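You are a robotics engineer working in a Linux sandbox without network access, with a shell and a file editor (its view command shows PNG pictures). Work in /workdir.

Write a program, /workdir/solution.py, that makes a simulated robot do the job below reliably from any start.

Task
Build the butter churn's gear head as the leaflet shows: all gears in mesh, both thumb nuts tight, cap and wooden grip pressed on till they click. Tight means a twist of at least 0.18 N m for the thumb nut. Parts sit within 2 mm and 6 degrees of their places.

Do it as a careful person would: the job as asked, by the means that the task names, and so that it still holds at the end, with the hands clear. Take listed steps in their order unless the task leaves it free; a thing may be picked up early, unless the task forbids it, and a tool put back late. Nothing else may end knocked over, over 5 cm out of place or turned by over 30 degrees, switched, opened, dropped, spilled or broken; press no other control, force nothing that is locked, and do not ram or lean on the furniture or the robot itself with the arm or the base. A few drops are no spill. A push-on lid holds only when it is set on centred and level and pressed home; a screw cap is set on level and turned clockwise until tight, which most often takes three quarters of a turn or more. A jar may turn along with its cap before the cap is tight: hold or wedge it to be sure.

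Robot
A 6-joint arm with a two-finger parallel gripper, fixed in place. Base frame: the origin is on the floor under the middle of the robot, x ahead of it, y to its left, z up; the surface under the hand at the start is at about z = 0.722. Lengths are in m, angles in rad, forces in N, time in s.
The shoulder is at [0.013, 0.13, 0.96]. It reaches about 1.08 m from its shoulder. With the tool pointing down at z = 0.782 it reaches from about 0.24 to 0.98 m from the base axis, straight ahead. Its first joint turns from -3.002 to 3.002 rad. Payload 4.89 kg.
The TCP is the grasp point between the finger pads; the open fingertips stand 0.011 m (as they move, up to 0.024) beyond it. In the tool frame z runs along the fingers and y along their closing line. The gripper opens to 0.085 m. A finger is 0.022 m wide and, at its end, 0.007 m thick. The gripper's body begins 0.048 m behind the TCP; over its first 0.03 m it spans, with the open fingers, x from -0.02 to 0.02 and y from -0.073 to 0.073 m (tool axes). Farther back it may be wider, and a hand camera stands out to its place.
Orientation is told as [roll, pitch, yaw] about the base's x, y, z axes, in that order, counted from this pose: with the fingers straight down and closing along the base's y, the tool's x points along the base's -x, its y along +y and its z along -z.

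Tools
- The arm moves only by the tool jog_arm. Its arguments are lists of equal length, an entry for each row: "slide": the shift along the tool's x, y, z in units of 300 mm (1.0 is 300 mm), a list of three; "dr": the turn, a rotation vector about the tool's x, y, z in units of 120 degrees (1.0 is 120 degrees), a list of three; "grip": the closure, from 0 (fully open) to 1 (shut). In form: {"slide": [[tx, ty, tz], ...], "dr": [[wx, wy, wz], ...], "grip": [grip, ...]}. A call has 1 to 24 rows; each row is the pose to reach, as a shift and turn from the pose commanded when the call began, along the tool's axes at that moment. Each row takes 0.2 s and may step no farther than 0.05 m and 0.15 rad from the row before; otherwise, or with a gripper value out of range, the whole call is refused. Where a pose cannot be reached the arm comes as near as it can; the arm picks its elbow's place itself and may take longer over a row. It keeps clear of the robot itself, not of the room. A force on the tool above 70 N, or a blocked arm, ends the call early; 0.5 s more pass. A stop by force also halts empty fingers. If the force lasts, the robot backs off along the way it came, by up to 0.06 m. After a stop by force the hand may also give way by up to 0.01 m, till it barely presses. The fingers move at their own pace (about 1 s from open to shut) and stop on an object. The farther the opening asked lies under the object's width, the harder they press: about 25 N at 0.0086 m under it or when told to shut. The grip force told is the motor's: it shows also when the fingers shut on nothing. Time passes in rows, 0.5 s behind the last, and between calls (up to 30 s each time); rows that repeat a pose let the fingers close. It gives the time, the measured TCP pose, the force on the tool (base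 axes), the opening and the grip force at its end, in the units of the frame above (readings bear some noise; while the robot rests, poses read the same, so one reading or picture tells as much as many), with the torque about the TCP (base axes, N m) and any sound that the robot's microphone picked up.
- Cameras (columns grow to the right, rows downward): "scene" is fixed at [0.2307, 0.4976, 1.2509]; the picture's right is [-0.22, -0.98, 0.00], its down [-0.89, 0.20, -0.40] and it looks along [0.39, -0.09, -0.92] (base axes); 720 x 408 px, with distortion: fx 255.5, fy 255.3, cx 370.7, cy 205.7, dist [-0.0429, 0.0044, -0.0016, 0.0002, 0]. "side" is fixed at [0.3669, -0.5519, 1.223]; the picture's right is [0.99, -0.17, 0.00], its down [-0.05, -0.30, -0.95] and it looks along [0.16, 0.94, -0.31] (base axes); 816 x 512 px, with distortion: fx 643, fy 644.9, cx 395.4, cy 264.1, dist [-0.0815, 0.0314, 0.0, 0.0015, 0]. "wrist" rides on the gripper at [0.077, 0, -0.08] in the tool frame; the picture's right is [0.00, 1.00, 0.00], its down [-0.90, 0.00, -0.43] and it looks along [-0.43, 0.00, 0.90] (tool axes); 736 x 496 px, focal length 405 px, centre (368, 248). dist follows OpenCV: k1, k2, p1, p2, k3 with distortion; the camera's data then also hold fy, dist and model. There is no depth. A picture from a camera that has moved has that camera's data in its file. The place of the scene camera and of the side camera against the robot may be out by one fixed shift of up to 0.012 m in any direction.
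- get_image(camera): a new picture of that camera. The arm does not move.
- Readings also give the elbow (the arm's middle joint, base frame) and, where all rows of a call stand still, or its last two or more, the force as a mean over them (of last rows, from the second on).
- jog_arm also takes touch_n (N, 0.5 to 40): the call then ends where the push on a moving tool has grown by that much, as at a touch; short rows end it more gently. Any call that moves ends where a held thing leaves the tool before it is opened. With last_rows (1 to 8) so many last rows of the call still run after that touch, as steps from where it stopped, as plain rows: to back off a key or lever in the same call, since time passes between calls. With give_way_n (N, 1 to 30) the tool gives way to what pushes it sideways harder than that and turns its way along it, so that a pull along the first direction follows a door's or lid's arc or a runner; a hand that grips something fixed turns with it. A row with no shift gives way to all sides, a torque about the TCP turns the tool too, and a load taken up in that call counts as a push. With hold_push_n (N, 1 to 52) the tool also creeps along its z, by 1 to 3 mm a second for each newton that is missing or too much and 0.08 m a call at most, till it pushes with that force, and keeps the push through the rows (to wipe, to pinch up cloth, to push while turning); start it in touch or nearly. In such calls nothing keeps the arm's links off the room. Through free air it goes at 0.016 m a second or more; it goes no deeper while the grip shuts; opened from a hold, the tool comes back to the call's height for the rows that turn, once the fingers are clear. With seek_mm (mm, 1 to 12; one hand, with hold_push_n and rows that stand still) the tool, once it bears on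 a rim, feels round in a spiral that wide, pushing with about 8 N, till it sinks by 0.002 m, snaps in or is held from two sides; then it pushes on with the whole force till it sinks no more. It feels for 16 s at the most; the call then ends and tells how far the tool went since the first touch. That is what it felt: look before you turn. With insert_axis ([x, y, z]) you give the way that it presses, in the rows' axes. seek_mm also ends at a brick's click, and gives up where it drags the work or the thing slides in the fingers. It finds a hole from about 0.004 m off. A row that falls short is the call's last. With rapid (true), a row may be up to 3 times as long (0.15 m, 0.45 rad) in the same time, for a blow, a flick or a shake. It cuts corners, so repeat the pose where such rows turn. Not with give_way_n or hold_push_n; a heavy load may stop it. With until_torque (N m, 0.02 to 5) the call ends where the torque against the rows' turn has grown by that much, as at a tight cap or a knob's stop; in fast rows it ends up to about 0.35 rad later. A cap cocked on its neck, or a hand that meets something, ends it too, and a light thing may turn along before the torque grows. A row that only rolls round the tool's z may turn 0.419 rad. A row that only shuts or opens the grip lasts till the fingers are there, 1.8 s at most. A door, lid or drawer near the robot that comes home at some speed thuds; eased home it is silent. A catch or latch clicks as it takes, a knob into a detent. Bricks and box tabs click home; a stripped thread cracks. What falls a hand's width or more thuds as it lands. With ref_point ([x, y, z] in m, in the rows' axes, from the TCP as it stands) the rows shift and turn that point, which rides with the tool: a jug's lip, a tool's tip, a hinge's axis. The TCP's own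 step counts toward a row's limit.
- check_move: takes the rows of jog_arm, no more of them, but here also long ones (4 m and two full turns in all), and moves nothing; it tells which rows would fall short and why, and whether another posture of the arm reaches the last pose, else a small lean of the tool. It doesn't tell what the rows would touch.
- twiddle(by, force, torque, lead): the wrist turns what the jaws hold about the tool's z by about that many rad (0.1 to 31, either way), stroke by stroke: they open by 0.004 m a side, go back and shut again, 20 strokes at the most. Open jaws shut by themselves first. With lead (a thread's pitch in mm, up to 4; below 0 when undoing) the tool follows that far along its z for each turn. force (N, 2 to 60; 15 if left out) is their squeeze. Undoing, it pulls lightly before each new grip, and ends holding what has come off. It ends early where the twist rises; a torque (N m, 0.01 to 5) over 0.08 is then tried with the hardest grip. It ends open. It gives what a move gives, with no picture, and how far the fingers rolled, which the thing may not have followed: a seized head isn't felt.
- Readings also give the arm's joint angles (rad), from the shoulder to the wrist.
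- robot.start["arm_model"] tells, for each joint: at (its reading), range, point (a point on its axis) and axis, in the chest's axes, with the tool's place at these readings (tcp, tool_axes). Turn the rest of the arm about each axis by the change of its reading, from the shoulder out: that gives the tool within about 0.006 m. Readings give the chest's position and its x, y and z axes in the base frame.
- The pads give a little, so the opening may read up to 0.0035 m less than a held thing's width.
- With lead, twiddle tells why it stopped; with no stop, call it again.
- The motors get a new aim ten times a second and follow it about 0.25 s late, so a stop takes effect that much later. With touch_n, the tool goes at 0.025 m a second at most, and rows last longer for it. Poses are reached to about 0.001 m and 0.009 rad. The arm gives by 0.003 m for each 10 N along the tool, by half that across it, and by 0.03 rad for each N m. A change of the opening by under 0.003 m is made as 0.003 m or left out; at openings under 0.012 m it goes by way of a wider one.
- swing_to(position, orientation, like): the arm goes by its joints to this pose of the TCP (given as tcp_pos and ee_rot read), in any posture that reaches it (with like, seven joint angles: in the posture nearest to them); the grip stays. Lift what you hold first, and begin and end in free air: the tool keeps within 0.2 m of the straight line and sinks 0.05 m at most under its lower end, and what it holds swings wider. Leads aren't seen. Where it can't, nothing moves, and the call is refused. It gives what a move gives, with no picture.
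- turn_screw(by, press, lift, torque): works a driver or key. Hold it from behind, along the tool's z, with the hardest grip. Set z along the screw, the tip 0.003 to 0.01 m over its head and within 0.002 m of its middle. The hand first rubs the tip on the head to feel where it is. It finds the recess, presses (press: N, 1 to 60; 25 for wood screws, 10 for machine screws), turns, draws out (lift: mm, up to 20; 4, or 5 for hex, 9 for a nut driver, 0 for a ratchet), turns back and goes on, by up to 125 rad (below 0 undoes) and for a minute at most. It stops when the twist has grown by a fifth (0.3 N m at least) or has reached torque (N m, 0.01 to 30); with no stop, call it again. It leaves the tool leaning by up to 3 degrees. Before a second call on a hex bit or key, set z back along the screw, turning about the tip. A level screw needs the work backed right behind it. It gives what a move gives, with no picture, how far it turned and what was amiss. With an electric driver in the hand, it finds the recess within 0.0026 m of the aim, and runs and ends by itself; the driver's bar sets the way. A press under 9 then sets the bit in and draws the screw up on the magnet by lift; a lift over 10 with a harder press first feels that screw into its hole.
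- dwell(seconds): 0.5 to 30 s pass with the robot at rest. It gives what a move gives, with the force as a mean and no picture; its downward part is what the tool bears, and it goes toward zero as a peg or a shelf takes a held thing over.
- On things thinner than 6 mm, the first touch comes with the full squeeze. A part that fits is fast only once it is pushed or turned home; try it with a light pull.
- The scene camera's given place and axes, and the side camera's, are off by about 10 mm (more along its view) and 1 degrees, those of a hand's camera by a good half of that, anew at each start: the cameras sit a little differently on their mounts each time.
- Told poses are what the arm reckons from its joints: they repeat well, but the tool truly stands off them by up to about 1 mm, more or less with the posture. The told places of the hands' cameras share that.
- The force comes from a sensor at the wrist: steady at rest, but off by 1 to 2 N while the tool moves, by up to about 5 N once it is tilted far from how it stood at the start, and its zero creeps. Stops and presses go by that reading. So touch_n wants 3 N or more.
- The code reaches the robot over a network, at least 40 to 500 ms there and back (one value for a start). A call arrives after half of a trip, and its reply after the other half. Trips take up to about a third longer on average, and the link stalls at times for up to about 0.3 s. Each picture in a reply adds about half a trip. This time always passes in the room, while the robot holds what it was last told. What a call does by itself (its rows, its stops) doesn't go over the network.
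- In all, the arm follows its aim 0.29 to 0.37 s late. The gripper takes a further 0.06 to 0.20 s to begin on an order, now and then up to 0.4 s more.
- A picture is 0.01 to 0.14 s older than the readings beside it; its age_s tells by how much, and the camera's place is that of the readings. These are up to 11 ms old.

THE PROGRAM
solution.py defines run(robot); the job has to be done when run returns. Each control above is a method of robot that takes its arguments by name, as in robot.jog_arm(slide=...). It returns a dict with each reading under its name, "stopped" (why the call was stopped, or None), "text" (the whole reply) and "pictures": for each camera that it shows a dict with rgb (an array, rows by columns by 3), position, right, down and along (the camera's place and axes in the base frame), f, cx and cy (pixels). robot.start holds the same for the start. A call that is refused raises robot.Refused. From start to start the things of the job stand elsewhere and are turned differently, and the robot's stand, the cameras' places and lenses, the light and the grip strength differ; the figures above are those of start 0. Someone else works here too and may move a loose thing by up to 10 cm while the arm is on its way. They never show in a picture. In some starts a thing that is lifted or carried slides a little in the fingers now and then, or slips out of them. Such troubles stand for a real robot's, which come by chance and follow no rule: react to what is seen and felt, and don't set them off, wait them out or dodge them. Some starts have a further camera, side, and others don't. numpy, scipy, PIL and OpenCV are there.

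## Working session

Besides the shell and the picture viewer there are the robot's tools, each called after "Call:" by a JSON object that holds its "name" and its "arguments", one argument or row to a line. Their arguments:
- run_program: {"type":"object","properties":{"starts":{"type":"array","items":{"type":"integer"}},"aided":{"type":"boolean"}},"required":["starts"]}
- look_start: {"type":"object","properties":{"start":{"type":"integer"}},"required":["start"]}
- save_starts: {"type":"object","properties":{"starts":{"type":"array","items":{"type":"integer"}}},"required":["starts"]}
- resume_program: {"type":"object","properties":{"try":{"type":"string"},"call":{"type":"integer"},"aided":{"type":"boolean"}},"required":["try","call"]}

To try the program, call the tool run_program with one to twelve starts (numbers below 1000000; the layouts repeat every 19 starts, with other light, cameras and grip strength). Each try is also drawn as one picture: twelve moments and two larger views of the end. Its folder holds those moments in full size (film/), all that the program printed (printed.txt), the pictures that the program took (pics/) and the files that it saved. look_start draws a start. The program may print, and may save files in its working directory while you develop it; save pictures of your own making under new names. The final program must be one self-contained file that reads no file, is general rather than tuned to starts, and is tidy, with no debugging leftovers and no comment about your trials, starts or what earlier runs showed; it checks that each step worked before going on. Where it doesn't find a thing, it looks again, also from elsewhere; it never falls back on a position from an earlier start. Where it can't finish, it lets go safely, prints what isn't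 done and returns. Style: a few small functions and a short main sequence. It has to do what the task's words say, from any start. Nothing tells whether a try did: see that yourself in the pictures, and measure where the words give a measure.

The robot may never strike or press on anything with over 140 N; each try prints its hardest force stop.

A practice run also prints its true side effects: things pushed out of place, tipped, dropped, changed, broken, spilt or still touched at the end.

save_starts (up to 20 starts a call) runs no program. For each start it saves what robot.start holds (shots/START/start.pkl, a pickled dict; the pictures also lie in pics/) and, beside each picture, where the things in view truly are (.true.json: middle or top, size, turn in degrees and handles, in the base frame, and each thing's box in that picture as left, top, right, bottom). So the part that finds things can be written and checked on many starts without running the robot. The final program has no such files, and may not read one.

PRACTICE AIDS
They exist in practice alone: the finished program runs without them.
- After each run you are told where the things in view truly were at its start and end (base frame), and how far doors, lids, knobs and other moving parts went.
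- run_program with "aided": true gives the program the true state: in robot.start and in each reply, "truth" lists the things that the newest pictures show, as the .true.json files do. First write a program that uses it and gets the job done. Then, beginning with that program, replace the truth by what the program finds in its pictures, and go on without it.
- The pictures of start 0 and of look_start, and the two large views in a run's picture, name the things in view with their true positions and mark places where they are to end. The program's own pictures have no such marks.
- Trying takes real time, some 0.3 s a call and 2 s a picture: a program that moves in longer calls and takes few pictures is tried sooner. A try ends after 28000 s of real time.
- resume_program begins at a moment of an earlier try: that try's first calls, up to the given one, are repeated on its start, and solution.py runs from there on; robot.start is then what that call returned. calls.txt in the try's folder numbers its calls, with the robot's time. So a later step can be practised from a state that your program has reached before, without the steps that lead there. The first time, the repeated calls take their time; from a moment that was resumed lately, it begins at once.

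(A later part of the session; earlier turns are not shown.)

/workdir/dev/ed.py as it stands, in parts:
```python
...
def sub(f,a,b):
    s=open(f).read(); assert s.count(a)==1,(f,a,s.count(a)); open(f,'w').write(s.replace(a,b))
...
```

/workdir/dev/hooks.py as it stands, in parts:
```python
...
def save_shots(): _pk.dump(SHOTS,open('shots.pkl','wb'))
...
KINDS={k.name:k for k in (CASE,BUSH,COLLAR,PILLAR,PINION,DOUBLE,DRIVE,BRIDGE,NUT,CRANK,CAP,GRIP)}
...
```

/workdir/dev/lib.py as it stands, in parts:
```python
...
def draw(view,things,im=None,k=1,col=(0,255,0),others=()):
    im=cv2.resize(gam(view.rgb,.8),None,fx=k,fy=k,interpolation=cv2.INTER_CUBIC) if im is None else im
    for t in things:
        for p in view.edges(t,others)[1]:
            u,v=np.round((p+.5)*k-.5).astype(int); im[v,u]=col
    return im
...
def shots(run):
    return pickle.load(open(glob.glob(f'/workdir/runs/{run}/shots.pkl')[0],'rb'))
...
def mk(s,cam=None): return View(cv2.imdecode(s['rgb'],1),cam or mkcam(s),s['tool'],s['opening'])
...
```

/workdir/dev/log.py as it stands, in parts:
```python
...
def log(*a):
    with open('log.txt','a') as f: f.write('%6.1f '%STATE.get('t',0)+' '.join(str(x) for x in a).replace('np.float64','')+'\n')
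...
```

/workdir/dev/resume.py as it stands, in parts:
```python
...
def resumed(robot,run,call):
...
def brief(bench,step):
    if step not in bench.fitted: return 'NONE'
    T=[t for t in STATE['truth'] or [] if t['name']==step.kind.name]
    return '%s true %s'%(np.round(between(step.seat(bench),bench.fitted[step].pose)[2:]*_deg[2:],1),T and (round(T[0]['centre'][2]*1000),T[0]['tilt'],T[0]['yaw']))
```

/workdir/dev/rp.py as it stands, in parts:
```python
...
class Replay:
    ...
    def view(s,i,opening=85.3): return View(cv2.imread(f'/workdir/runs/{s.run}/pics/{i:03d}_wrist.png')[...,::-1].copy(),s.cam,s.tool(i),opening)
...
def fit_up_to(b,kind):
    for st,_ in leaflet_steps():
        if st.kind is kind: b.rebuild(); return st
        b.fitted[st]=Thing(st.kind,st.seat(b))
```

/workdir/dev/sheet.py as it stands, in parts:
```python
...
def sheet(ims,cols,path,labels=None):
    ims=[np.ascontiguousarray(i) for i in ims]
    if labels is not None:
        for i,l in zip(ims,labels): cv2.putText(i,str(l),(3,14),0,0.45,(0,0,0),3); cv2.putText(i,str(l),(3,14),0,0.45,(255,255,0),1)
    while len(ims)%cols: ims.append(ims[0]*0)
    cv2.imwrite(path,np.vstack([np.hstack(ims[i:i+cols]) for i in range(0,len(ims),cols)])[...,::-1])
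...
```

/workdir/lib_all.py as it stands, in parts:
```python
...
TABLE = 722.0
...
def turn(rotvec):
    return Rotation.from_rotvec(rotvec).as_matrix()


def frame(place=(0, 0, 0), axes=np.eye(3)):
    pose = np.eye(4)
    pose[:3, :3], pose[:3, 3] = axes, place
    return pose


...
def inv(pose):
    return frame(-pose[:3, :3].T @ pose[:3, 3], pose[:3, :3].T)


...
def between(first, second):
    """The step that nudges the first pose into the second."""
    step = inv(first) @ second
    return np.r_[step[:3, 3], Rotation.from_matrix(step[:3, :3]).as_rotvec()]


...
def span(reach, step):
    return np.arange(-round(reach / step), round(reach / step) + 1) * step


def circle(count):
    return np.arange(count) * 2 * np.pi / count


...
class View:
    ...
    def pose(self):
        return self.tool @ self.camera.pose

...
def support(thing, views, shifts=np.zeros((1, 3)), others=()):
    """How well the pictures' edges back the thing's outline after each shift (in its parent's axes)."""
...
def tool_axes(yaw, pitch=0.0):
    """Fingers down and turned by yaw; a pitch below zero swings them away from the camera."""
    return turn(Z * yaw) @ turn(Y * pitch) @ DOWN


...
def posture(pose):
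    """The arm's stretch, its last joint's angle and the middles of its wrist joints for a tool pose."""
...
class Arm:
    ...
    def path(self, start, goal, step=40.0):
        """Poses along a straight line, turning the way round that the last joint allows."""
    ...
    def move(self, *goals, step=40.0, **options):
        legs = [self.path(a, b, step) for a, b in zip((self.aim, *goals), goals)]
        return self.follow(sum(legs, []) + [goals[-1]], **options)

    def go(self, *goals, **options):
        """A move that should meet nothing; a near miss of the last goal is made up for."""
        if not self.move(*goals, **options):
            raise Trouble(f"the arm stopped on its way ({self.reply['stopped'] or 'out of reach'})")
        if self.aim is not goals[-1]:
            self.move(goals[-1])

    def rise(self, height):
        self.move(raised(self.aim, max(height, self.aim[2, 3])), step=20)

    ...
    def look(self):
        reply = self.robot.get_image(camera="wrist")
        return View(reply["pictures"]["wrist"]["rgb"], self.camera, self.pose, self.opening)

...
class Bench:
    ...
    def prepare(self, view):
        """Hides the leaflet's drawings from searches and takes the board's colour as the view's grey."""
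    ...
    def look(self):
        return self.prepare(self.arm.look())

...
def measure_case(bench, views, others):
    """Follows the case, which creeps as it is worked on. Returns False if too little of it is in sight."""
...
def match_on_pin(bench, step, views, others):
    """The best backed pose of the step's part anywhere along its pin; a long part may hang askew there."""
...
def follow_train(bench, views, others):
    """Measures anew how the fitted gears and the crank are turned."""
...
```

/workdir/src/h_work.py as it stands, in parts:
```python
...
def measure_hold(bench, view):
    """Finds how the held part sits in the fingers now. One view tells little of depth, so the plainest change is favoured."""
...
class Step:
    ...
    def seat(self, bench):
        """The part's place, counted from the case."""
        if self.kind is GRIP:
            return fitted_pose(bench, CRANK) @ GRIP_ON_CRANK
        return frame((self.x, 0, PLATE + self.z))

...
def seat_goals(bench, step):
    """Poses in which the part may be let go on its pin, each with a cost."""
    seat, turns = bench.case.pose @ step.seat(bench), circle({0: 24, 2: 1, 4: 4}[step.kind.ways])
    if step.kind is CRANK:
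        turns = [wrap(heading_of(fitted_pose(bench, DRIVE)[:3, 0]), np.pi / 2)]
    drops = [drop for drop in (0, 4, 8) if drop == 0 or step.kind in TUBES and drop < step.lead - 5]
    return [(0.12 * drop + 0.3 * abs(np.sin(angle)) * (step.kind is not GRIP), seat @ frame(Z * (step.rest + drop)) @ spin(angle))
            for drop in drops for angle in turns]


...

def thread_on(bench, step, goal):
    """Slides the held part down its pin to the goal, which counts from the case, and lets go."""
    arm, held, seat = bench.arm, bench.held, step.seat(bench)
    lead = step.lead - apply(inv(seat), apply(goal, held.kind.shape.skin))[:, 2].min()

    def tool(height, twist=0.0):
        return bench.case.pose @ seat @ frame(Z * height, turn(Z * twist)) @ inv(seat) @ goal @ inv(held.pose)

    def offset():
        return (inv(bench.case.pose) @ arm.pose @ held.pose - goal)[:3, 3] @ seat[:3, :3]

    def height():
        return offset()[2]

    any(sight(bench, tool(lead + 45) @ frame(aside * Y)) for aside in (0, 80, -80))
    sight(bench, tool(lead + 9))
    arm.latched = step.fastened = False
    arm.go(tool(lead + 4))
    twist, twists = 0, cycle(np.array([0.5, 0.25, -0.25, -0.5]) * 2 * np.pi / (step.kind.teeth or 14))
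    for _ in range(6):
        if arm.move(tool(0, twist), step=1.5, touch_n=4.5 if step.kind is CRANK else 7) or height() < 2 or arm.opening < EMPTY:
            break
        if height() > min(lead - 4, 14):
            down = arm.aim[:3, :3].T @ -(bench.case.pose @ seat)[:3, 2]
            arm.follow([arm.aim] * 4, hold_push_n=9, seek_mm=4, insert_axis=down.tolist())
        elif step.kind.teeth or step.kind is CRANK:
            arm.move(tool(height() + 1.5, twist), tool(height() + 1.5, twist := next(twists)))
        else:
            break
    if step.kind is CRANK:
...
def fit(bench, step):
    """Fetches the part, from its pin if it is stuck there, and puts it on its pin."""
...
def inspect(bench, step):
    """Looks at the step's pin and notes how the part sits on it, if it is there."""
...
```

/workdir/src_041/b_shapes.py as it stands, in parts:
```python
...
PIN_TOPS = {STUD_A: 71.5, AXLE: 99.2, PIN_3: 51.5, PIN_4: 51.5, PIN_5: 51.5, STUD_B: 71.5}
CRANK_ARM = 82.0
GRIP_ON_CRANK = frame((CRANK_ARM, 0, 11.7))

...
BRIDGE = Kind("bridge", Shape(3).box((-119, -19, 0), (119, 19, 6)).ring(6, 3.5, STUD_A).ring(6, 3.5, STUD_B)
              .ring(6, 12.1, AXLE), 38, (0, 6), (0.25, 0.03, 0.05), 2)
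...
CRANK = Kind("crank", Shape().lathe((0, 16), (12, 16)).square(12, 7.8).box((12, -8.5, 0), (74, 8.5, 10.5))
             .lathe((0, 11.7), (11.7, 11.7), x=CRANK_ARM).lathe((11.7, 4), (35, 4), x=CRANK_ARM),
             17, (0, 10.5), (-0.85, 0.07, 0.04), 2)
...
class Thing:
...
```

View /workdir/pics/t.png

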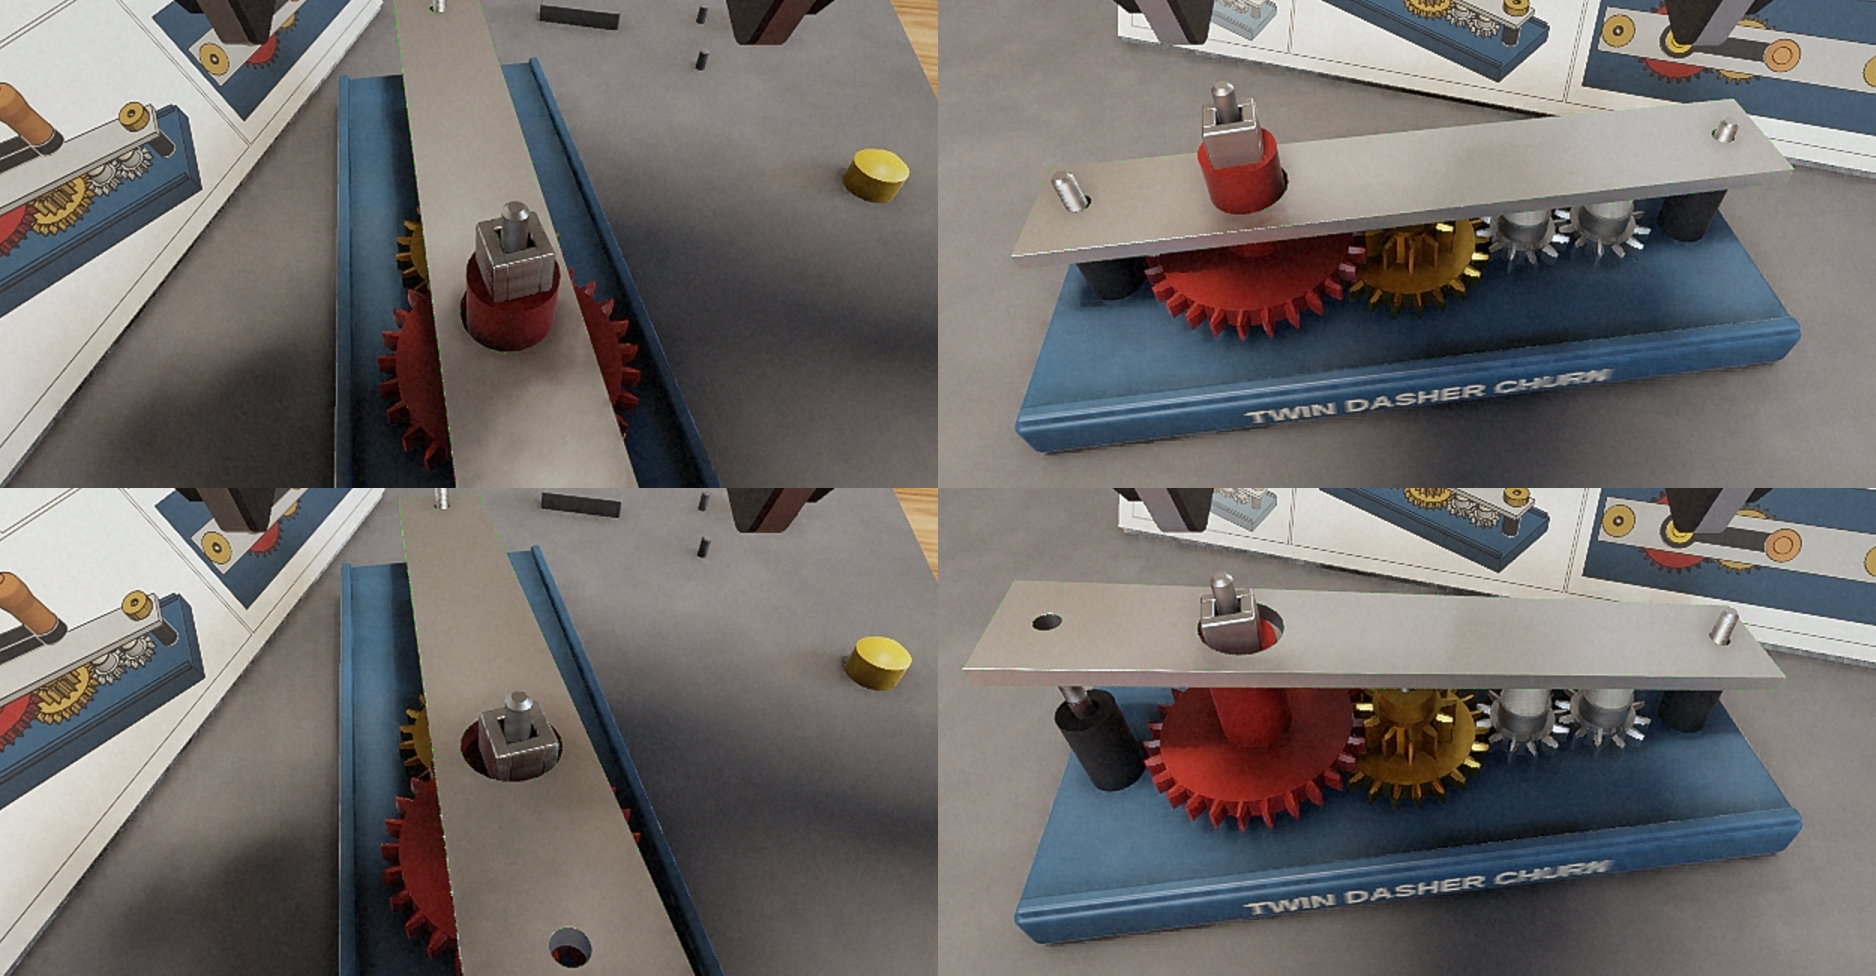

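```bash
cd /workdir && cat > /tmp/e2.py <<'E'
import sys; sys.path.insert(0,'dev')
from ed import *
f='src/h_work.py'
sub(f,'''def thread_on(bench, step, goal):''','''def jiggle(arm, tool):
    """Short strokes to all sides through the tool's pose, which shake the held part off a ledge."""
    arm.move(*(frame(1.8 * turn(Z * angle) @ X) @ tool for angle in 3 * circle(7)), tool, step=1)


def thread_on(bench, step, goal):''')
sub(f,'''    arm.go(tool(lead + 4))
''','''    arm.go(tool(lead + 4))
    for ledge in BRIDGE_LEDGES if step.kind is BRIDGE else ():
        arm.move(tool(ledge), step=1.5, touch_n=7)
        jiggle(arm, tool(max(ledge, height() - 1)))
''')
sub(f,'''    if step.kind is CRANK:
        measure_hold(bench, bench.look())    # it may have turned between the fingers instead of going down
    if height() > (4 if step.kind is CRANK else lead - 4)''','''    if step.kind.ways == 2:
        measure_hold(bench, bench.look())    # it may have turned between the fingers instead of going down
    if height() > (4 if step.kind.ways == 2 else lead - 4)''')
sub('src/b_shapes.py','''CRANK_ARM = 82.0
''','''BRIDGE_LEDGES = 21.5, 0    # above its seat, just past where the bridge may catch on the drive gear or on a stud's thread
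CRANK_ARM = 82.0
''')
E
python /tmp/e2.py
cat > dev/n6.py <<'E'
"""state pkl for resuming an unaided run: n6.py RUN CALL KINDNAME"""
import sys
from rp import *
run,call,kind=sys.argv[1],int(sys.argv[2]),KINDS[sys.argv[3]]
R=Replay(run); b=R.bench(); st=fit_up_to(b,kind); b.fitted[st]=Thing(kind,st.seat(b))
pickle.dump(dict(board=b.board.pose,case=b.case.pose,cam=R.cam.pose,told=R.cam.told,parts=[],fitted=[(p.kind.name,p.pose) for p in b.fitted.values()],xs=[s.x for s in b.fitted],closure=0.,grey=b.grey),open(f'runs/{run}/state_{call}.pkl','wb'))
E
./py dev/n6.py 041_start1017 381 bridge
cat > dev/x_bridge.py <<'E'

RESUME=('041_start1017',381)
_thread_on=thread_on; _jiggle=jiggle
def thread_on(bench,step,goal):
    e=STATE.get('err',(0,0,0)); seat=step.seat(bench); return _thread_on(bench,step,seat@frame((e[0],e[1],0),turn(Z*np.radians(e[2])))@inv(seat)@goal)
def jiggle(arm,tool):
    if STATE.get('jiggle',1):
        z=arm.pose[2,3]; f=np.array(arm.reply['ft_force']); _jiggle(arm,tool); log('  jiggle dz %.1f'%(arm.pose[2,3]-z),f,'->',np.array(arm.reply['ft_force']),np.array(arm.reply['moment']))
def locate(bench,kind): raise SystemExit('lost '+kind.name)
def limits(robot,arm):
    def why(t):
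        s=between(arm.aim,t); r=robot.check_move(slide=[(s[:3]/300).tolist()],dr=[(s[3:]/np.radians(120)).tolist()],grip=[0.]); return r['text'][:230].replace('\n',' ')
    for h in (.75,0,1.4):
      for z in (900,1040,1130):
        for r in (260,310,360,410):
            t=frame((r*np.cos(h),r*np.sin(h),z),tool_axes(h-.8,-.2)); s,roll,j=posture(t); log('LIM',h,z,r,'stretch %.0f'%s,j[2].round(),why(t))
def run(robot):
    bench,steps=resumed(robot,*RESUME); arm=bench.arm; step=next(s for s in bench.fitted if s.kind is BRIDGE)
    trials=[(0,(0,0,0))]*2+[(1,(0,0,0))]*2+[(1,(r*np.cos(a),r*np.sin(a),y)) for r,y in ((.7,0),(1.2,0)) for a in circle(4)]+[(1,(0,0,.45)),(1,(0,0,-.45)),(1,(.6,.6,.3)),(1,(-.6,-.6,.3)),(1,(0,1.8,0)),(1,(0,0,.9))]
    try:
        inspect(bench,step); print('first',brief(bench,step)); limits(robot,arm)
        for STATE['jiggle'],STATE['err'] in trials:
            log('TRIAL',STATE['jiggle'],STATE['err']); c=bench.case.pose
            try: fit(bench,step)
            except Trouble as t:
                print('  trouble',t); STATE['err']=(0,0,0); arm.rise(TABLE+200)
                if bench.held: _thread_on(bench,step,step.seat(bench))
            inspect(bench,step); print(STATE['jiggle'],np.round(STATE['err'],1),brief(bench,step),'case moved',np.round(between(c,bench.case.pose)*_deg,1)[[0,1,5]])
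    except SystemExit as e: print(e)
    finally: save_shots()
E
./build dev/hooks.py dev/log.py dev/resume.py dev/x_bridge.py; python -c "import solution"
```

```text
cal 0.5871667127746815 [ 4.65 -2.87  2.16 -0.11 -0.1   0.25]
```

Call:
{"name": "resume_program", "arguments": {
  "try": "041_start1017",
  "call": 381,
  "aided": true
}}

```text
start 1017: the program crashed; ended at 805 s after 0 calls; force stops 0; side effects: none; picture: runs/042_start1017/film.png
truly, at the start (base frame, m): gear case middle [0.566, 0.556, 0.781], turned -21.0 degrees; wide bush middle [0.169, 0.695, 0.737], turned 3.0 degrees; pinion middle [0.777, 0.252, 0.739], turned 37.0 degrees; collar middle [0.595, 0.27, 0.738], turned 163.0 degrees; pinion middle [0.481, 0.334, 0.737], turned 86.0 degrees; collar middle [0.576, 0.312, 0.738], turned -114.0 degrees; double gear middle [0.405, 0.753, 0.746], turned -101.0 degrees; drive gear middle [0.405, 0.482, 0.76], turned 123.0 degrees; pillar middle [0.822, 0.158, 0.747], turned -116.0 degrees; pillar middle [0.54, 0.243, 0.731], turned -46.0 degrees; bridge middle [0.759, 0.349, 0.746], turned -45.0 degrees; crank middle [0.105, 0.735, 0.749], turned 46.0 degrees; thumb nut middle [0.797, 0.394, 0.738], turned -99.0 degrees; thumb nut middle [0.645, 0.298, 0.738], turned -153.0 degrees; axle cap middle [0.525, 0.372, 0.739], turned 3.0 degrees; wooden grip middle [0.319, 0.838, 0.744], turned 129.0 degrees
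truly, at the end (base frame, m): gear case middle [0.566, 0.556, 0.781], turned -21.0 degrees; wide bush middle [0.516, 0.575, 0.758], turned -92.0 degrees; pinion middle [0.632, 0.53, 0.76], turned -15.0 degrees; collar middle [0.632, 0.53, 0.776], turned 127.0 degrees; pinion middle [0.604, 0.542, 0.76], turned 41.0 degrees; collar middle [0.603, 0.542, 0.776], turned -150.0 degrees; double gear middle [0.564, 0.557, 0.767], turned -159.0 degrees; drive gear middle [0.516, 0.575, 0.792], turned 76.0 degrees; pillar middle [0.663, 0.518, 0.768], turned -133.0 degrees; pillar middle [0.468, 0.593, 0.768], turned 177.0 degrees; bridge middle [0.566, 0.556, 0.79], turned -21.0 degrees; crank middle [0.105, 0.735, 0.749], turned 46.0 degrees; thumb nut middle [0.797, 0.394, 0.738], turned -99.0 degrees; thumb nut middle [0.645, 0.298, 0.738], turned -153.0 degrees; axle cap middle [0.525, 0.372, 0.739], turned 3.0 degrees; wooden grip middle [0.314, 0.834, 0.744], turned -152.0 degrees
Traceback (most recent call last):
  File "solution.py", line 1783, in run
    bench,steps=resumed(robot,*RESUME); arm=bench.arm; step=next(s for s in bench.fitted if s.kind is BRIDGE)
                ~~~~~~~^^^^^^^^^^^^^^^
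  File "solution.py", line 1754, in resumed
    arm=Arm(robot); arm.camera.pose,arm.camera.told,arm.closure=st['cam'],st['told'],st['closure']
  File "solution.py", line 630, in __init__
    self.camera = Camera(robot.start["pictures"]["wrist"], self.pose)
                         ~~~~~~~~~~~~~~~~~~~~~~~^^^^^^^^^
KeyError: 'wrist'
```

```bash
cd /workdir && mv runs/041_start1017/state_381.pkl runs/041_start1017/state_383.pkl && sed -i "s/,381)/,383)/" dev/x_bridge.py && ./build dev/hooks.py dev/log.py dev/resume.py dev/x_bridge.py
```

```text
(no output)
```

Call:
{"name": "resume_program", "arguments": {
  "try": "041_start1017",
  "call": 383,
  "aided": true
}}

```text
start 1017: the program crashed; ended at 1177 s after 206 calls; force stops 0; side effects: gh bridge is still touched; picture: runs/043_start1017/film.png
truly, at the start (base frame, m): gear case middle [0.566, 0.556, 0.781], turned -21.0 degrees; wide bush middle [0.169, 0.695, 0.737], turned 3.0 degrees; pinion middle [0.777, 0.252, 0.739], turned 37.0 degrees; collar middle [0.595, 0.27, 0.738], turned 163.0 degrees; pinion middle [0.481, 0.334, 0.737], turned 86.0 degrees; collar middle [0.576, 0.312, 0.738], turned -114.0 degrees; double gear middle [0.405, 0.753, 0.746], turned -101.0 degrees; drive gear middle [0.405, 0.482, 0.76], turned 123.0 degrees; pillar middle [0.822, 0.158, 0.747], turned -116.0 degrees; pillar middle [0.54, 0.243, 0.731], turned -46.0 degrees; bridge middle [0.759, 0.349, 0.746], turned -45.0 degrees; crank middle [0.105, 0.735, 0.749], turned 46.0 degrees; thumb nut middle [0.797, 0.394, 0.738], turned -99.0 degrees; thumb nut middle [0.645, 0.298, 0.738], turned -153.0 degrees; axle cap middle [0.525, 0.372, 0.739], turned 3.0 degrees; wooden grip middle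 [0.319, 0.838, 0.744], turned 129.0 degrees
truly, at the end (base frame, m): gear case middle [0.566, 0.556, 0.781], turned -21.0 degrees; pinion middle [0.632, 0.53, 0.76], turned -15.0 degrees; collar middle [0.632, 0.53, 0.776], turned 127.0 degrees; pinion middle [0.604, 0.542, 0.76], turned 41.0 degrees; collar middle [0.603, 0.542, 0.776], turned -150.0 degrees; double gear middle [0.564, 0.557, 0.767], turned -159.0 degrees; drive gear middle [0.516, 0.575, 0.792], turned 76.0 degrees; pillar middle [0.663, 0.519, 0.768], turned -133.0 degrees; pillar middle [0.468, 0.594, 0.768], turned 177.0 degrees; bridge middle [0.565, 0.558, 0.806], turned -20.0 degrees; crank middle [0.105, 0.735, 0.749], turned 46.0 degrees; thumb nut middle [0.797, 0.394, 0.738], turned -99.0 degrees; thumb nut middle [0.645, 0.298, 0.738], turned -153.0 degrees; axle cap middle [0.525, 0.372, 0.739], turned 3.0 degrees; wooden grip middle [0.314, 0.834, 0.744], turned -152.0 degrees; grey work board middle [0.597, 0.597, 0.732], turned -45.0 degrees
first [ 2.1 -0.5 -1.6  0.8] true (790, 2, -21.0)
0 [0 0 0] [ 0.6  1.3 -1.9  0.4] true (790, 2, -21.0) case moved [-0.2  0.   0. ]
  trouble the bridge does not find its pin
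0 [0 0 0] [-2.2  0.8  0.6  0.2] true (787, 0, -21.0) case moved [0.2 0.9 1. ]
1 [0 0 0] [-3.1  1.   0.2 -0.3] true (787, 0, -21.0) case moved [0.2 0.5 0.1]
1 [0 0 0] [-0.   0.4 -1.5 -0.4] true (790, 2, -21.0) case moved [-0.2 -0.   0.1]
  trouble the bridge does not find its pin
Traceback (most recent call last):
  File "solution.py", line 1789, in run
    try: fit(bench,step)
         ~~~^^^^^^^^^^^^
  File "solution.py", line 1712, in g
    try: r=f(*a,**k)
           ~^^^^^^^^
  File "solution.py", line 1509, in fit
    return thread_on(bench, step, goal)
  File "solution.py", line 1770, in thread_on
    e=STATE.get('err',(0,0,0)); seat=step.seat(bench); return _thread_on(bench,step,seat@frame((e[0],e[1],0),turn(Z*np.radians(e[2])))@inv(seat)@goal)
                                                              ~~~~~~~~~~^^^^^^^^^^^^^^^^^^^^^^^^^^^^^^^^^^^^^^^^^^^^^^^^^^^^^^^^^^^^^^^^^^^^^^^^^^^^^^
  File "solution.py", line 1712, in g
    try: r=f(*a,**k)
           ~^^^^^^^^
  File "solution.py", line 1492, in thread_on
    raise Trouble(f"the {step.kind.name} does not find its pin")
<run_path>.Trouble: the bridge does not find its pin

During handling of the above exception, another exception occurred:

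Traceback (most recent call last):
  File "solution.py", line 1792, in run
    if bench.held: _thread_on(bench,step,step.seat(bench))
                   ~~~~~~~~~~^^^^^^^^^^^^^^^^^^^^^^^^^^^^^
  File "solution.py", line 1712, in g
    try: r=f(*a,**k)
           ~^^^^^^^^
  File "solution.py", line 1492, in thread_on
    raise Trouble(f"the {step.kind.name} does not find its pin")
<run_path>.Trouble: the bridge does not find its pin
```

```bash
cd /workdir; grep -v LIM runs/043_start1017/log.txt | cut -c1-230
```

```text
 815.5  case [-1.7   1.66 -0.14  0.1   0.22 -0.95] s 0.24 ERR [ 0.2 -0.9 -0.5] truetilt 0 yaw -21
 815.5 inspect [ 0.1   0.61  2.13 -0.5  -1.63  0.84] bridge [566.5 555.7 789. ] tilt 1.5 yaw -21 ERR [ 0.5 -0.3 -1. ] truetilt 2 yaw -21 s 0.47 shot 2
 815.5 TRIAL 0 (0, 0, 0)
 815.5 plan way 0 [2, 0] tip [ 0.  0. -6.]
 839.1 reached [-0.04  0.59  0.03  0.   -0.03  0.53] bridge [566.7 556.2 789.1] tilt 1.5 yaw -21 ERR [ 0.7  0.2 -0.9] truetilt 2 yaw -21
 842.5 took w 38.0 F [-0.2 -0.2 -2. ]
 844.0  hold [ 0.03  0.51  0.05 -0.   -0.22 -0.04] s 0.25/0.25/0.43 bridge [566.9 555.9 877.9] tilt 0.2 yaw -22 ERR [-0.1 -0.1 -1.1] truetilt 1 yaw -22 shot 4
 844.0  case [0. 0. 0. 0. 0. 0.] HIDDEN ERR [ 0.2 -0.9 -0.5] truetilt 0 yaw -21
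 846.1  hold [ 0.57  0.36  0.08 -0.01  0.26 -0.39] s 0.48/0.34/0.51 bridge [597.7 629.4 877.8] tilt 0.8 yaw -23 ERR [ 0.7  0.4 -0.2] truetilt 1 yaw -22 shot 5
 846.1  case [ 0.12  0.61 -0.02 -0.1  -0.04  0.  ] s 0.45 ERR [ 0.5 -0.3 -0.5] truetilt 0 yaw -21
 848.6  hold [ 0.61  0.04 -0.16  0.09 -0.61 -0.11] s 0.75/0.75/0.76 bridge [566.9 555.6 841.3] tilt 0.4 yaw -22 ERR [ 0.9 -0.4 -0.7] truetilt 1 yaw -22 shot 6
 848.6  case [0. 0. 0. 0. 0. 0.] HIDDEN ERR [ 0.5 -0.3 -0.5] truetilt 0 yaw -21
 858.7    STOP call 405 stopped in row 15: the force on the tool changed by as much as was asked; the commanded pose now lie  p [564.5 556.  806. ] F [-0.6 -0.1  0.7] w 38.0
 860.4  hold [ 0.08  0.03  0.1   0.01 -1.34  0.34] s 0.63/0.63/0.62 bridge [566.8 555.8 789.2] tilt 1.5 yaw -22 ERR [ 1.8 -0.2 -0.8] truetilt 2 yaw -21 shot 7
 860.4 let go F [-0.7  2.5  3.8] p [564.9 555.6 803. ]
 873.8  case [-0.32 -0.57  0.12  0.13  0.15  0.05] s 0.40 ERR [ 0.1 -0.8 -0.4] truetilt 0 yaw -21
 873.8 inspect [-0.14  1.14  0.65  1.35 -1.91  0.39] bridge [566.3 556.2 787.6] tilt 2.1 yaw -22 ERR [ 1.3  0.2 -2.4] truetilt 2 yaw -21 s 0.52 shot 9
 873.8 TRIAL 0 (0, 0, 0)
 873.8 plan way 0 [2, 0] tip [-0. -0. -6.]
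 893.8 reached [ 0.6  -0.16  1.26 -0.1   0.12 -0.03] bridge [566.8 555.8 788.9] tilt 1.9 yaw -22 ERR [ 1.8 -0.2 -1.1] truetilt 2 yaw -21
 897.2 took w 38.0 F [-0.6 -0.5 -1.7]
 898.7  hold [ 0.17  0.91 -0.47 -0.02  0.25  0.03] s 0.71/0.37/0.41 bridge [567.5 556.1 877.8] tilt 0.7 yaw -22 ERR [ 1.5  0.1 -0.2] truetilt 1 yaw -22 shot 11
 898.7  case [0. 0. 0. 0. 0. 0.] HIDDEN ERR [ 0.1 -0.8 -0.4] truetilt 0 yaw -21
 900.9  hold [ 0.04  0.01 -0.01 -0.12  0.    0.02] s 0.76/0.76/0.76 bridge [596.6 629.  877.1] tilt 0.8 yaw -22 ERR [ 1.6 -0.  -0.9] truetilt 1 yaw -22 shot 12
 900.9  case [ 0.16  0.68 -0.18 -0.06 -0.09  0.  ] s 0.45 ERR [ 0.5 -0.2 -0.6] truetilt 0 yaw -21
 903.4  hold [-0.03 -0.02  0.   -0.13  0.01 -0.02] s 0.76/0.76/0.76 bridge [567.  555.5 842.2] tilt 0.7 yaw -22 ERR [ 2.  -0.5  0.2] truetilt 1 yaw -22 shot 13
 903.4  case [0. 0. 0. 0. 0. 0.] HIDDEN ERR [ 0.5 -0.2 -0.6] truetilt 0 yaw -21
 913.5    STOP call 431 stopped in row 15: the force on the tool changed by as much as was asked; the commanded pose now lie  p [566.5 555.  806.5] F [-0.1  0.   0.2] w 38.0
 915.1    STOP call 432 stopped in row 5: the force on the tool changed by as much as was asked; the commanded pose now lies  p [566.5 555.  806.5] F [ 0.1 -0.2  0.4] w 38.0
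 915.1  hold [-0.    0.01  0.05 -0.01 -0.13  0.02] s 0.58/0.58/0.60 bridge [566.9 555.8 792.3] tilt 0.3 yaw -22 ERR [ 1.9 -0.2 -0.7] truetilt 1 yaw -21 shot 14
 915.1 TROUBLE in thread_on the bridge does not find its pin call 433 shot 14
 919.0  hold [ 0.   -0.03 -0.11 -0.09  0.23  0.  ] s 0.74/0.74/0.73 bridge [566.5 556.  878.1] tilt 0.4 yaw -22 ERR [ 1.5  0.  -0.9] truetilt 1 yaw -21 shot 15
 919.0  case [0. 0. 0. 0. 0. 0.] HIDDEN ERR [ 0.5 -0.2 -0.6] truetilt 0 yaw -21
 921.3  hold [ 0.01 -0.01 -0.03 -0.08  0.02  0.01] s 0.75/0.75/0.75 bridge [596.3 630.4 878.2] tilt 0.5 yaw -22 ERR [ 1.3  0.4 -0.8] truetilt 1 yaw -21 shot 16
 921.3  case [-0.09  0.55  0.1  -0.03 -0.06  0.68] s 0.56 ERR [ 0.6  0.4 -0.5] truetilt 0 yaw -21
 923.9  hold [-0.01 -0.    0.08 -0.11 -0.03 -0.02] s 0.79/0.79/0.78 bridge [566.4 556.5 841.7] tilt 0.2 yaw -21 ERR [ 1.4 -0.5 -0.3] truetilt 0 yaw -21 shot 17
 923.9  case [0. 0. 0. 0. 0. 0.] HIDDEN ERR [ 0.6  0.4 -0.5] truetilt 0 yaw -21
 935.5  hold [ 0.04  0.01  0.06 -0.05 -1.1  -0.18] s 0.61/0.61/0.61 bridge [567.2 556.7 789.2] tilt 1.6 yaw -21 ERR [ 1.2 -0.3 -0.8] truetilt 2 yaw -21 shot 18
 935.5 let go F [ 0.2 -1.2  8.4] p [566.6 555.8 803.4]
 948.7  case [ 0.12 -0.32  0.18  0.06 -0.07  0.33] s 0.33 ERR [ 0.5  0.  -0.3] truetilt 0 yaw -21
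 948.7 inspect [-0.37  0.6  -2.25  0.76  0.63  0.23] bridge [566.4 556.7 784.9] tilt 1.0 yaw -21 ERR [ 0.4  0.7 -2.1] truetilt 0 yaw -21 s 0.54 shot 20
 948.7 TRIAL 1 (0, 0, 0)
 948.7 plan way 0 [1, 0] tip [ 0.  0. -6.]
 967.8 reached [ 2.88  0.3   0.78 -0.08 -0.11 -0.61] bridge [569.2 555.9 785.6] tilt 0.9 yaw -21 ERR [ 3.2 -0.1 -1.4] truetilt 0 yaw -21
 972.4 took w 38.0 F [-0.1 -0.4 -1.3]
 973.9  hold [-0.26  0.9   0.18 -0.1  -0.48 -0.06] s 0.40/0.26/0.48 bridge [566.3 556.7 878.7] tilt 0.2 yaw -21 ERR [ 3.3 -0.3 -1.3] truetilt 0 yaw -20 shot 22
 973.9  case [0. 0. 0. 0. 0. 0.] HIDDEN ERR [ 0.5  0.  -0.3] truetilt 0 yaw -21
 976.0  hold SLID [-1.96  0.01  0.09  0.15 -0.13  0.04] s 0.39/0.39/0.80 bridge [593.3 630.9 878.4] tilt 0.3 yaw -21 ERR [ 1.3 -0.1 -0.6] truetilt 0 yaw -20 shot 23
 976.0  case [ 0.18  0.7  -0.2  -0.1  -0.02 -0.01] s 0.58 ERR [ 0.9  0.7 -0.5] truetilt 0 yaw -21
 978.5  hold [-0.    0.02  0.08  0.04  0.    0.01] s 0.80/0.80/0.80 bridge [566.9 556.1 841.9] tilt 0.1 yaw -21 ERR [ 1.9  0.1 -1.1] truetilt 0 yaw -21 shot 24
 978.5  case [0. 0. 0. 0. 0. 0.] HIDDEN ERR [ 0.9  0.7 -0.5] truetilt 0 yaw -21
 992.1   jiggle dz 0.0 [-0.3 -0.2 -1. ] -> [-0.4 -0.2 -1.7] [ 0.03 -0.04 -0.01]
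 996.0    STOP call 472 stopped in row 16: the force on the tool changed by as much as was asked; the commanded pose now lie  p [569.9 554.3 802.4] F [0.  0.1 0.7] w 38.0
1003.2   jiggle dz -0.7 [0.  0.1 0.7] -> [ 0.6 -0.7 -0.4] [0.04 0.1  0.04]
1004.4  hold [ 0.04  0.02  0.07 -0.05 -0.94 -0.26] s 0.57/0.56/0.57 bridge [566.7 556.3 787.8] tilt 0.9 yaw -21 ERR [ 1.7  0.3 -1.2] truetilt 1 yaw -21 shot 25
1004.4 let go F [ 0.4 -0.3  1. ] p [569.2 554.3 801. ]
1017.1  case [-0.02 -0.22  0.13  0.09 -0.07  0.14] s 0.35 ERR [ 0.7  0.4 -0.4] truetilt 0 yaw -21
1017.1 inspect [-0.26  0.49 -3.13  0.98  0.16 -0.27] bridge [566.7 556.9 783.9] tilt 1.0 yaw -21 ERR [ 1.7  0.9 -3.1] truetilt 0 yaw -21 s 0.56 shot 27
1017.1 TRIAL 1 (0, 0, 0)
1017.1 plan way 0 [1, 0] tip [ 0.  0. -6.]
1037.8 reached [ 3.41 -0.6   1.14 -0.11  0.51 -0.02] bridge [569.6 555.1 785. ] tilt 1.1 yaw -21 ERR [ 4.6 -0.9 -2. ] truetilt 0 yaw -21
1041.2 took w 38.0 F [-0.3 -0.4 -2. ]
1042.7  hold [ 0.12  0.64  0.27 -0.06 -0.82 -0.05] s 0.27/0.29/0.44 bridge [566.6 557.1 878.7] tilt 1.2 yaw -21 ERR [ 4.6 -1.9 -2.3] truetilt 0 yaw -21 shot 29
1042.7  case [0. 0. 0. 0. 0. 0.] HIDDEN ERR [ 0.7  0.4 -0.4] truetilt 0 yaw -21
1044.9  hold SLID [-3.17  0.28  1.2   0.2   1.02 -0.3 ] s 0.29/0.29/0.78 bridge [592.  632.9 879.4] tilt 0.4 yaw -21 ERR [ 2.  -0.1 -0.6] truetilt 0 yaw -20 shot 30
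1044.9  case [-0.39  0.16  0.01 -0.13  0.08 -0.15] s 0.57 ERR [ 0.5  0.8 -0.3] truetilt 0 yaw -21
1047.5  hold [-0.29 -0.    0.07 -0.03 -0.01 -0.01] s 0.79/0.79/0.79 bridge [565.9 557.1 842.5] tilt 0.4 yaw -21 ERR [ 1.9  0.1 -0.5] truetilt 1 yaw -21 shot 31
1047.5  case [0. 0. 0. 0. 0. 0.] HIDDEN ERR [ 0.5  0.8 -0.3] truetilt 0 yaw -21
1061.4   jiggle dz -1.2 [ 0.  -0.2  2.2] -> [-0.4 -0.3 -1.4] [ 0.03 -0.06 -0.01]
1064.6    STOP call 502 stopped in row 13: the force on the tool changed by as much as was asked; the commanded pose now lie  p [569.  555.5 809.4] F [-0.2 -0.4  0.7] w 37.7
1072.0   jiggle dz -1.1 [-0.2 -0.4  0.7] -> [ 1.9 -2.  -1.6] [-0.02 -0.06 -0.1 ]
1074.2  hold [ 0.15  0.02  0.16 -0.1  -2.33 -0.17] s 0.60/0.60/0.58 bridge [566.7 556.7 789.1] tilt 1.5 yaw -21 ERR [ 1.7 -0.3 -0.9] truetilt 2 yaw -21 shot 32
1074.2 let go F [ 2.2 -0.9  2.4] p [569.4 554.7 802.1]
1087.3  case [ 0.19 -0.17  0.21  0.06 -0.03  0.22] s 0.36 ERR [ 0.6  0.5 -0.1] truetilt 0 yaw -21
1087.3 inspect [-0.23  1.12 -0.05  0.35 -1.52 -0.45] bridge [566.7 557.7 787.2] tilt 1.5 yaw -21 ERR [ 1.7  0.7 -2.8] truetilt 2 yaw -21 s 0.55 shot 34
1087.3 TRIAL 1 ((0.7), (0.0), 0)
1087.3 plan way 0 [1, 0] tip [-0.  0. -6.]
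1106.8 reached [ 2.28 -0.67  1.33 -0.14  0.35 -0.08] bridge [568.6 556.2 788.6] tilt 1.1 yaw -21 ERR [ 3.6 -0.8 -1.4] truetilt 2 yaw -21
1111.3 took w 38.0 F [-0.3 -0.5 -1.9]
1112.9  hold SLID [-0.17 -0.31 -4.04 -0.05 -0.24 -0.35] s 0.22/0.36/0.48 bridge [566.8 556.2 874.3] tilt 0.3 yaw -21 ERR [ 2.8 -1.8 -5.7] truetilt 1 yaw -20 shot 36
1112.9  case [0. 0. 0. 0. 0. 0.] HIDDEN ERR [ 0.6  0.5 -0.1] truetilt 0 yaw -21
1115.2  hold [-0.07  0.02  0.08 -0.03  0.13 -0.04] s 0.37/0.37/0.49 bridge [595.5 631.4 877.9] tilt 0.7 yaw -21 ERR [ 2.5 -1.6 -6.1] truetilt 1 yaw -20 shot 37
1115.2  case [-0.2   0.48 -0.23 -0.05  0.05 -0.31] s 0.54 ERR [ 0.6  1.1 -0.4] truetilt 0 yaw -21
1117.7  hold SLID [-1.37  0.54  8.65  0.39 -4.76 -0.38] s 0.47/0.47/0.80 bridge [565.5 557.9 850.4] tilt 4.1 yaw -22 ERR [ 1.5 -0.1  3.4] truetilt 1 yaw -20 shot 38
1117.7  case [0. 0. 0. 0. 0. 0.] HIDDEN ERR [ 0.6  1.1 -0.4] truetilt 0 yaw -21
1124.0    STOP call 530 stopped in row 21: the force on the tool changed by as much as was asked; the commanded pose now lie  p [569.5 555.6 821.5] F [-0.8 -0.2  1.1] w 38.0
1131.4   jiggle dz -1.1 [-0.8 -0.2  1.1] -> [-0.9 -1.4 -0.2] [ 0.   -0.2   0.01]
1134.5    STOP call 533 stopped in row 12: the force on the tool changed by as much as was asked; the commanded pose now lie  p [570.4 555.9 809.2] F [-0.6 -0.5  2. ] w 38.0
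1141.7   jiggle dz -0.6 [-0.6 -0.5  2. ] -> [-0.3 -2.9  1.4] [ 0.01 -0.04 -0.19]
1143.2    STOP call 536 stopped in row 4: the force on the tool changed by as much as was asked; the commanded pose now lies  p [569.1 555.3 808.5] F [ 0.1 -1.   0.3] w 38.0
1143.2  hold SLID [-0.41 -0.29 -7.4  -0.08 -0.69 -0.61] s 0.44/0.56/0.62 bridge [566.3 556.2 791.8] tilt 0.7 yaw -22 ERR [ 1.3 -0.8 -5.2] truetilt 5 yaw -21 shot 39
1143.2 TROUBLE in thread_on the bridge does not find its pin call 537 shot 39
1147.2  hold [-0.04  0.08  0.11  0.05  0.12  0.02] s 0.72/0.72/0.86 bridge [566.4 558.1 878.1] tilt 0.2 yaw -21 ERR [ 1.4 -0.9 -4.9] truetilt 4 yaw -20 shot 40
1147.2  case [0. 0. 0. 0. 0. 0.] HIDDEN ERR [ 0.6  1.1 -0.4] truetilt 0 yaw -21
1149.3  hold [-0.01  0.02  0.07  0.06  0.03  0.02] s 0.70/0.70/0.75 bridge [593.9 633.4 877.3] tilt 0.3 yaw -21 ERR [ 0.9 -0.6 -4.7] truetilt 4 yaw -20 shot 41
1149.3  case [ 0.21 -0.42 -0.19 -0.07 -0.04 -0.29] s 0.56 ERR [ 0.7  0.7 -0.6] truetilt 0 yaw -21
1152.1  hold [-0.01 -0.03  0.06  0.07  0.01 -0.06] s 0.74/0.74/0.78 bridge [566.6 557.4 842.1] tilt 0.4 yaw -22 ERR [ 1.6 -0.6 -3.9] truetilt 4 yaw -20 shot 42
1152.1  case [0. 0. 0. 0. 0. 0.] HIDDEN ERR [ 0.7  0.7 -0.6] truetilt 0 yaw -21
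1165.9   jiggle dz -0.7 [-0.6 -0.8  3. ] -> [-0.5 -0.5 -1.3] [ 0.07 -0.07  0.01]
1168.1    STOP call 549 stopped in row 8: the force on the tool changed by as much as was asked; the commanded pose now lies  p [570.2 556.  820.7] F [-0.7 -0.3  1.3] w 38.0
1175.4   jiggle dz -1.6 [-0.7 -0.3  1.3] -> [ 0.3 -0.9 -0.8] [ 0.06 -0.07  0.  ]
1177.2    STOP call 552 stopped in row 6: the force on the tool changed by as much as was asked; the commanded pose now lies  p [569.7 556.4 816.9] F [ 0.6 -0.7  0.1] w 38.0
1177.2  hold [0.14 0.28 0.19 0.02 0.55 0.2 ] s 0.54/0.54/0.71 bridge [567.1 557.5 800.7] tilt 0.4 yaw -22 ERR [ 2.1 -0.5 -5.3] truetilt 1 yaw -20 shot 43
1177.2 TROUBLE in thread_on the bridge does not find its pin call 553 shot 43
```

```bash
cd /workdir && grep LIM runs/043_start1017/log.txt | cut -c8-260
```

```text
LIM 0.75 900 260 stretch 166 [ 104.   18. 1119.] would fall short: row 1 (row 1: the arm would meet the robot's body; short by 0.004 m and 0.017 rad; no clear posture reaches the last pose from here; it does with the tool turned by [-0.175, 0.192, -0.03
LIM 0.75 900 310 stretch 192 [ 154.   49. 1120.] every row is in reach
LIM 0.75 900 360 stretch 228 [ 199.   82. 1120.] every row is in reach
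LIM 0.75 900 410 stretch 269 [ 241.  116. 1121.] every row is in reach
LIM 0.75 1040 260 stretch 303 [ 104.   18. 1259.] every row is in reach
LIM 0.75 1040 310 stretch 318 [ 154.   49. 1260.] would fall short: row 1 (row 1: the arm would meet the robot's body; short by 0.043 m and 0.14 rad; no clear posture reaches the last pose from here; it does with the tool turned by [0.017, 0.262, 0.0] r
LIM 0.75 1040 360 stretch 341 [ 199.   82. 1260.] would fall short: row 1 (row 1: the arm would meet the robot's body; short by 0.022 m and 0.087 rad; no clear posture reaches the last pose from here; it does with the tool turned by [-0.175, 0.192, -0.0
LIM 0.75 1040 410 stretch 370 [ 241.  116. 1261.] every row is in reach
LIM 0.75 1130 260 stretch 392 [ 104.   18. 1349.] every row is in reach
LIM 0.75 1130 310 stretch 404 [ 154.   49. 1350.] would fall short: row 1 (row 1: the arm would meet the robot's body; short by 0.052 m and 0.157 rad; no clear posture reaches the last pose from here; it does with the tool turned by [0.017, 0.262, 0.0] 
LIM 0.75 1130 360 stretch 423 [ 199.   82. 1350.] would fall short: row 1 (row 1: the arm would meet the robot's body; short by 0.034 m and 0.122 rad; no clear posture reaches the last pose from here; it does with the tool turned by [-0.175, 0.192, -0.0
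LIM 0.75 1130 410 stretch 446 [ 241.  116. 1351.] would fall short: row 1 (row 1: the arm would meet the robot's body; short by 0.005 m and 0.017 rad; no clear posture reaches the last pose from here; it does with the tool turned by [-0.262, 0.017, -0.0
LIM 0 900 260 stretch 157 [  65.   -5. 1117.] would fall short: row 1 (row 1: the arm would meet the robot's body; short by 0.062 m and 0.262 rad; no clear posture reaches the last pose from here; it does with the tool turned by [-0.175, 0.192, -0.052] 
LIM 0 900 310 stretch 175 [ 126.  -36. 1118.] every row is in reach
LIM 0 900 360 stretch 208 [ 185.  -52. 1119.] every row is in reach
LIM 0 900 410 stretch 249 [ 241.  -61. 1119.] every row is in reach
LIM 0 1040 260 stretch 297 [  65.   -5. 1257.] every row is in reach
LIM 0 1040 310 stretch 308 [ 126.  -36. 1258.] every row is in reach
LIM 0 1040 360 stretch 328 [ 185.  -52. 1259.] every row is in reach
LIM 0 1040 410 stretch 355 [ 241.  -61. 1259.] every row is in reach
LIM 0 1130 260 stretch 387 [  65.   -5. 1347.] every row is in reach
LIM 0 1130 310 stretch 395 [ 126.  -36. 1348.] every row is in reach
LIM 0 1130 360 stretch 412 [ 185.  -52. 1349.] every row is in reach
LIM 0 1130 410 stretch 434 [ 241.  -61. 1349.] every row is in reach
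LIM 1.4 900 260 stretch 187 [  94.   89. 1121.] would fall short: row 1 (row 1: the arm would meet the robot's body; short by 0.16 m and 0.262 rad; no clear posture reaches the last pose from here; it does with the tool turned by [-0.506, 0.105, -0.07] 
LIM 1.4 900 310 stretch 220 [ 108.  142. 1121.] would fall short: row 1 (row 1: the arm would meet the robot's body; short by 0.098 m and 0.157 rad; no clear posture reaches the last pose from here; it does with the tool turned by [-0.262, 0.052, -0.035
LIM 1.4 900 360 stretch 259 [ 120.  194. 1121.] every row is in reach
LIM 1.4 900 410 stretch 302 [ 131.  245. 1122.] every row is in reach
LIM 1.4 1040 260 stretch 315 [  94.   89. 1261.] would fall short: row 1 (row 1: the arm would meet the robot's body; short by 0.232 m and 0.367 rad; no clear posture reaches the last pose from here; it does with the tool turned by [0.052, 0.262, 0.035]
LIM 1.4 1040 310 stretch 336 [ 108.  142. 1261.] would fall short: row 1 (row 1: the arm would meet the robot's body; short by 0.194 m and 0.332 rad; no clear posture reaches the last pose from here; it does with the tool turned by [0.209, 0.14, 0.052] 
LIM 1.4 1040 360 stretch 363 [ 120.  194. 1261.] would fall short: row 1 (row 1: the arm would meet the robot's body; short by 0.144 m and 0.244 rad; no clear posture reaches the last pose from here; it does with the tool turned by [-0.419, -0.297, -0.1
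LIM 1.4 1040 410 stretch 395 [ 131.  245. 1262.] would fall short: row 1 (row 1: the arm would meet the robot's body; short by 0.029 m and 0.052 rad; no clear posture reaches the last pose from here; it does with the tool turned by [-0.209, -0.14, -0.05
LIM 1.4 1130 260 stretch 402 [  94.   89. 1351.] would fall short: row 1 (row 1: the arm would meet the robot's body; short by 0.265 m and 0.419 rad; another posture of the arm reaches the last pose)
LIM 1.4 1130 310 stretch 419 [ 108.  142. 1351.] would fall short: row 1 (row 1: the arm would meet the robot's body; short by 0.231 m and 0.367 rad; another posture of the arm reaches the last pose)
LIM 1.4 1130 360 stretch 441 [ 120.  194. 1351.] would fall short: row 1 (row 1: the arm would meet the robot's body; short by 0.186 m and 0.314 rad; no clear posture reaches the last pose from here; it does with the tool turned by [0.209, 0.14, 0.052] 
LIM 1.4 1130 410 stretch 467 [ 131.  245. 1352.] would fall short: row 1 (row 1: the arm would meet the robot's body; short by 0.11 m and 0.175 rad; no clear posture reaches the last pose from here; it does with the tool turned by [-0.209, -0.14, -0.052
```

```bash
cd /workdir && cat > dev/n7.py <<'E'
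from rp import *
R=Replay('041_start1017'); b=R.bench(); st=fit_up_to(b,BRIDGE); D=np.array([1,1,1,57.3,57.3,57.3]); ims=[]
S=shots('043_start1017')
for k in range(3):
    V=[b.prepare(R.view(i)) for i in (426,428)]; others=[Thing(BRIDGE,b.case.pose@st.seat(b))]; follow_train(b,V,others); c0=b.case.pose; measure_case(b,V,others); print(between(c0,b.case.pose)*D,support(b.case,V,others=others))
for ids in ((19,20),(26,27)):
    V=[b.prepare(mk(S[i-1],R.cam)) for i in ids]; others=[Thing(BRIDGE,b.case.pose@st.seat(b))]; c0=b.case.pose
    measure_case(b,V,others); follow_train(b,V,others); print('case',between(c0,b.case.pose)*D,support(b.case,V,others=others))
    p=match_on_pin(b,st,V,[b.case]); print(between(b.case.pose@st.seat(b),p.pose)*D,support(p,V,others=[b.case]))
    q=Thing(BRIDGE,b.case.pose@st.seat(b)); print('seat',np.round(support(q,V,np.outer(span(4,.5),Z),others=[b.case]),2))
    ims=[draw(v,[q],k=3,others=[b.case],im=draw(v,[p],k=3,others=[b.case],col=(255,0,255)))[::-1,::-1][400:1250,200:2000] for v in V]
sheet(ims,1,'pics/t.png')
E
./py dev/n7.py
```

```text
cal 0.5871667127746815 [ 4.65 -2.87  2.16 -0.11 -0.1   0.25]
[ 0.31 -0.05 -0.36  0.01  0.02  0.12] [0.53]
[-0.01 -0.01 -0.04  0.    0.02 -0.02] [0.53]
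[-0.01  0.    0.    0.01  0.01 -0.02] [0.53]
case [-2.02  2.75  0.44  0.02  0.06  0.22] [0.4]
[-0.28  1.18 -3.02  0.99 -0.11 -0.57] [0.53]
seat [0.26 0.32 0.38 0.42 0.45 0.47 0.46 0.42 0.37 0.32 0.28 0.26 0.26 0.27 0.28 0.28 0.26]
case [ 0.12  0.45 -0.07  0.05 -0.05  0.03] [0.35]
[-0.1   0.51 -3.18  1.03  0.18 -0.3 ] [0.56]
seat [0.4  0.45 0.47 0.47 0.46 0.46 0.44 0.42 0.38 0.35 0.31 0.29 0.27 0.26 0.23 0.19 0.16]
```

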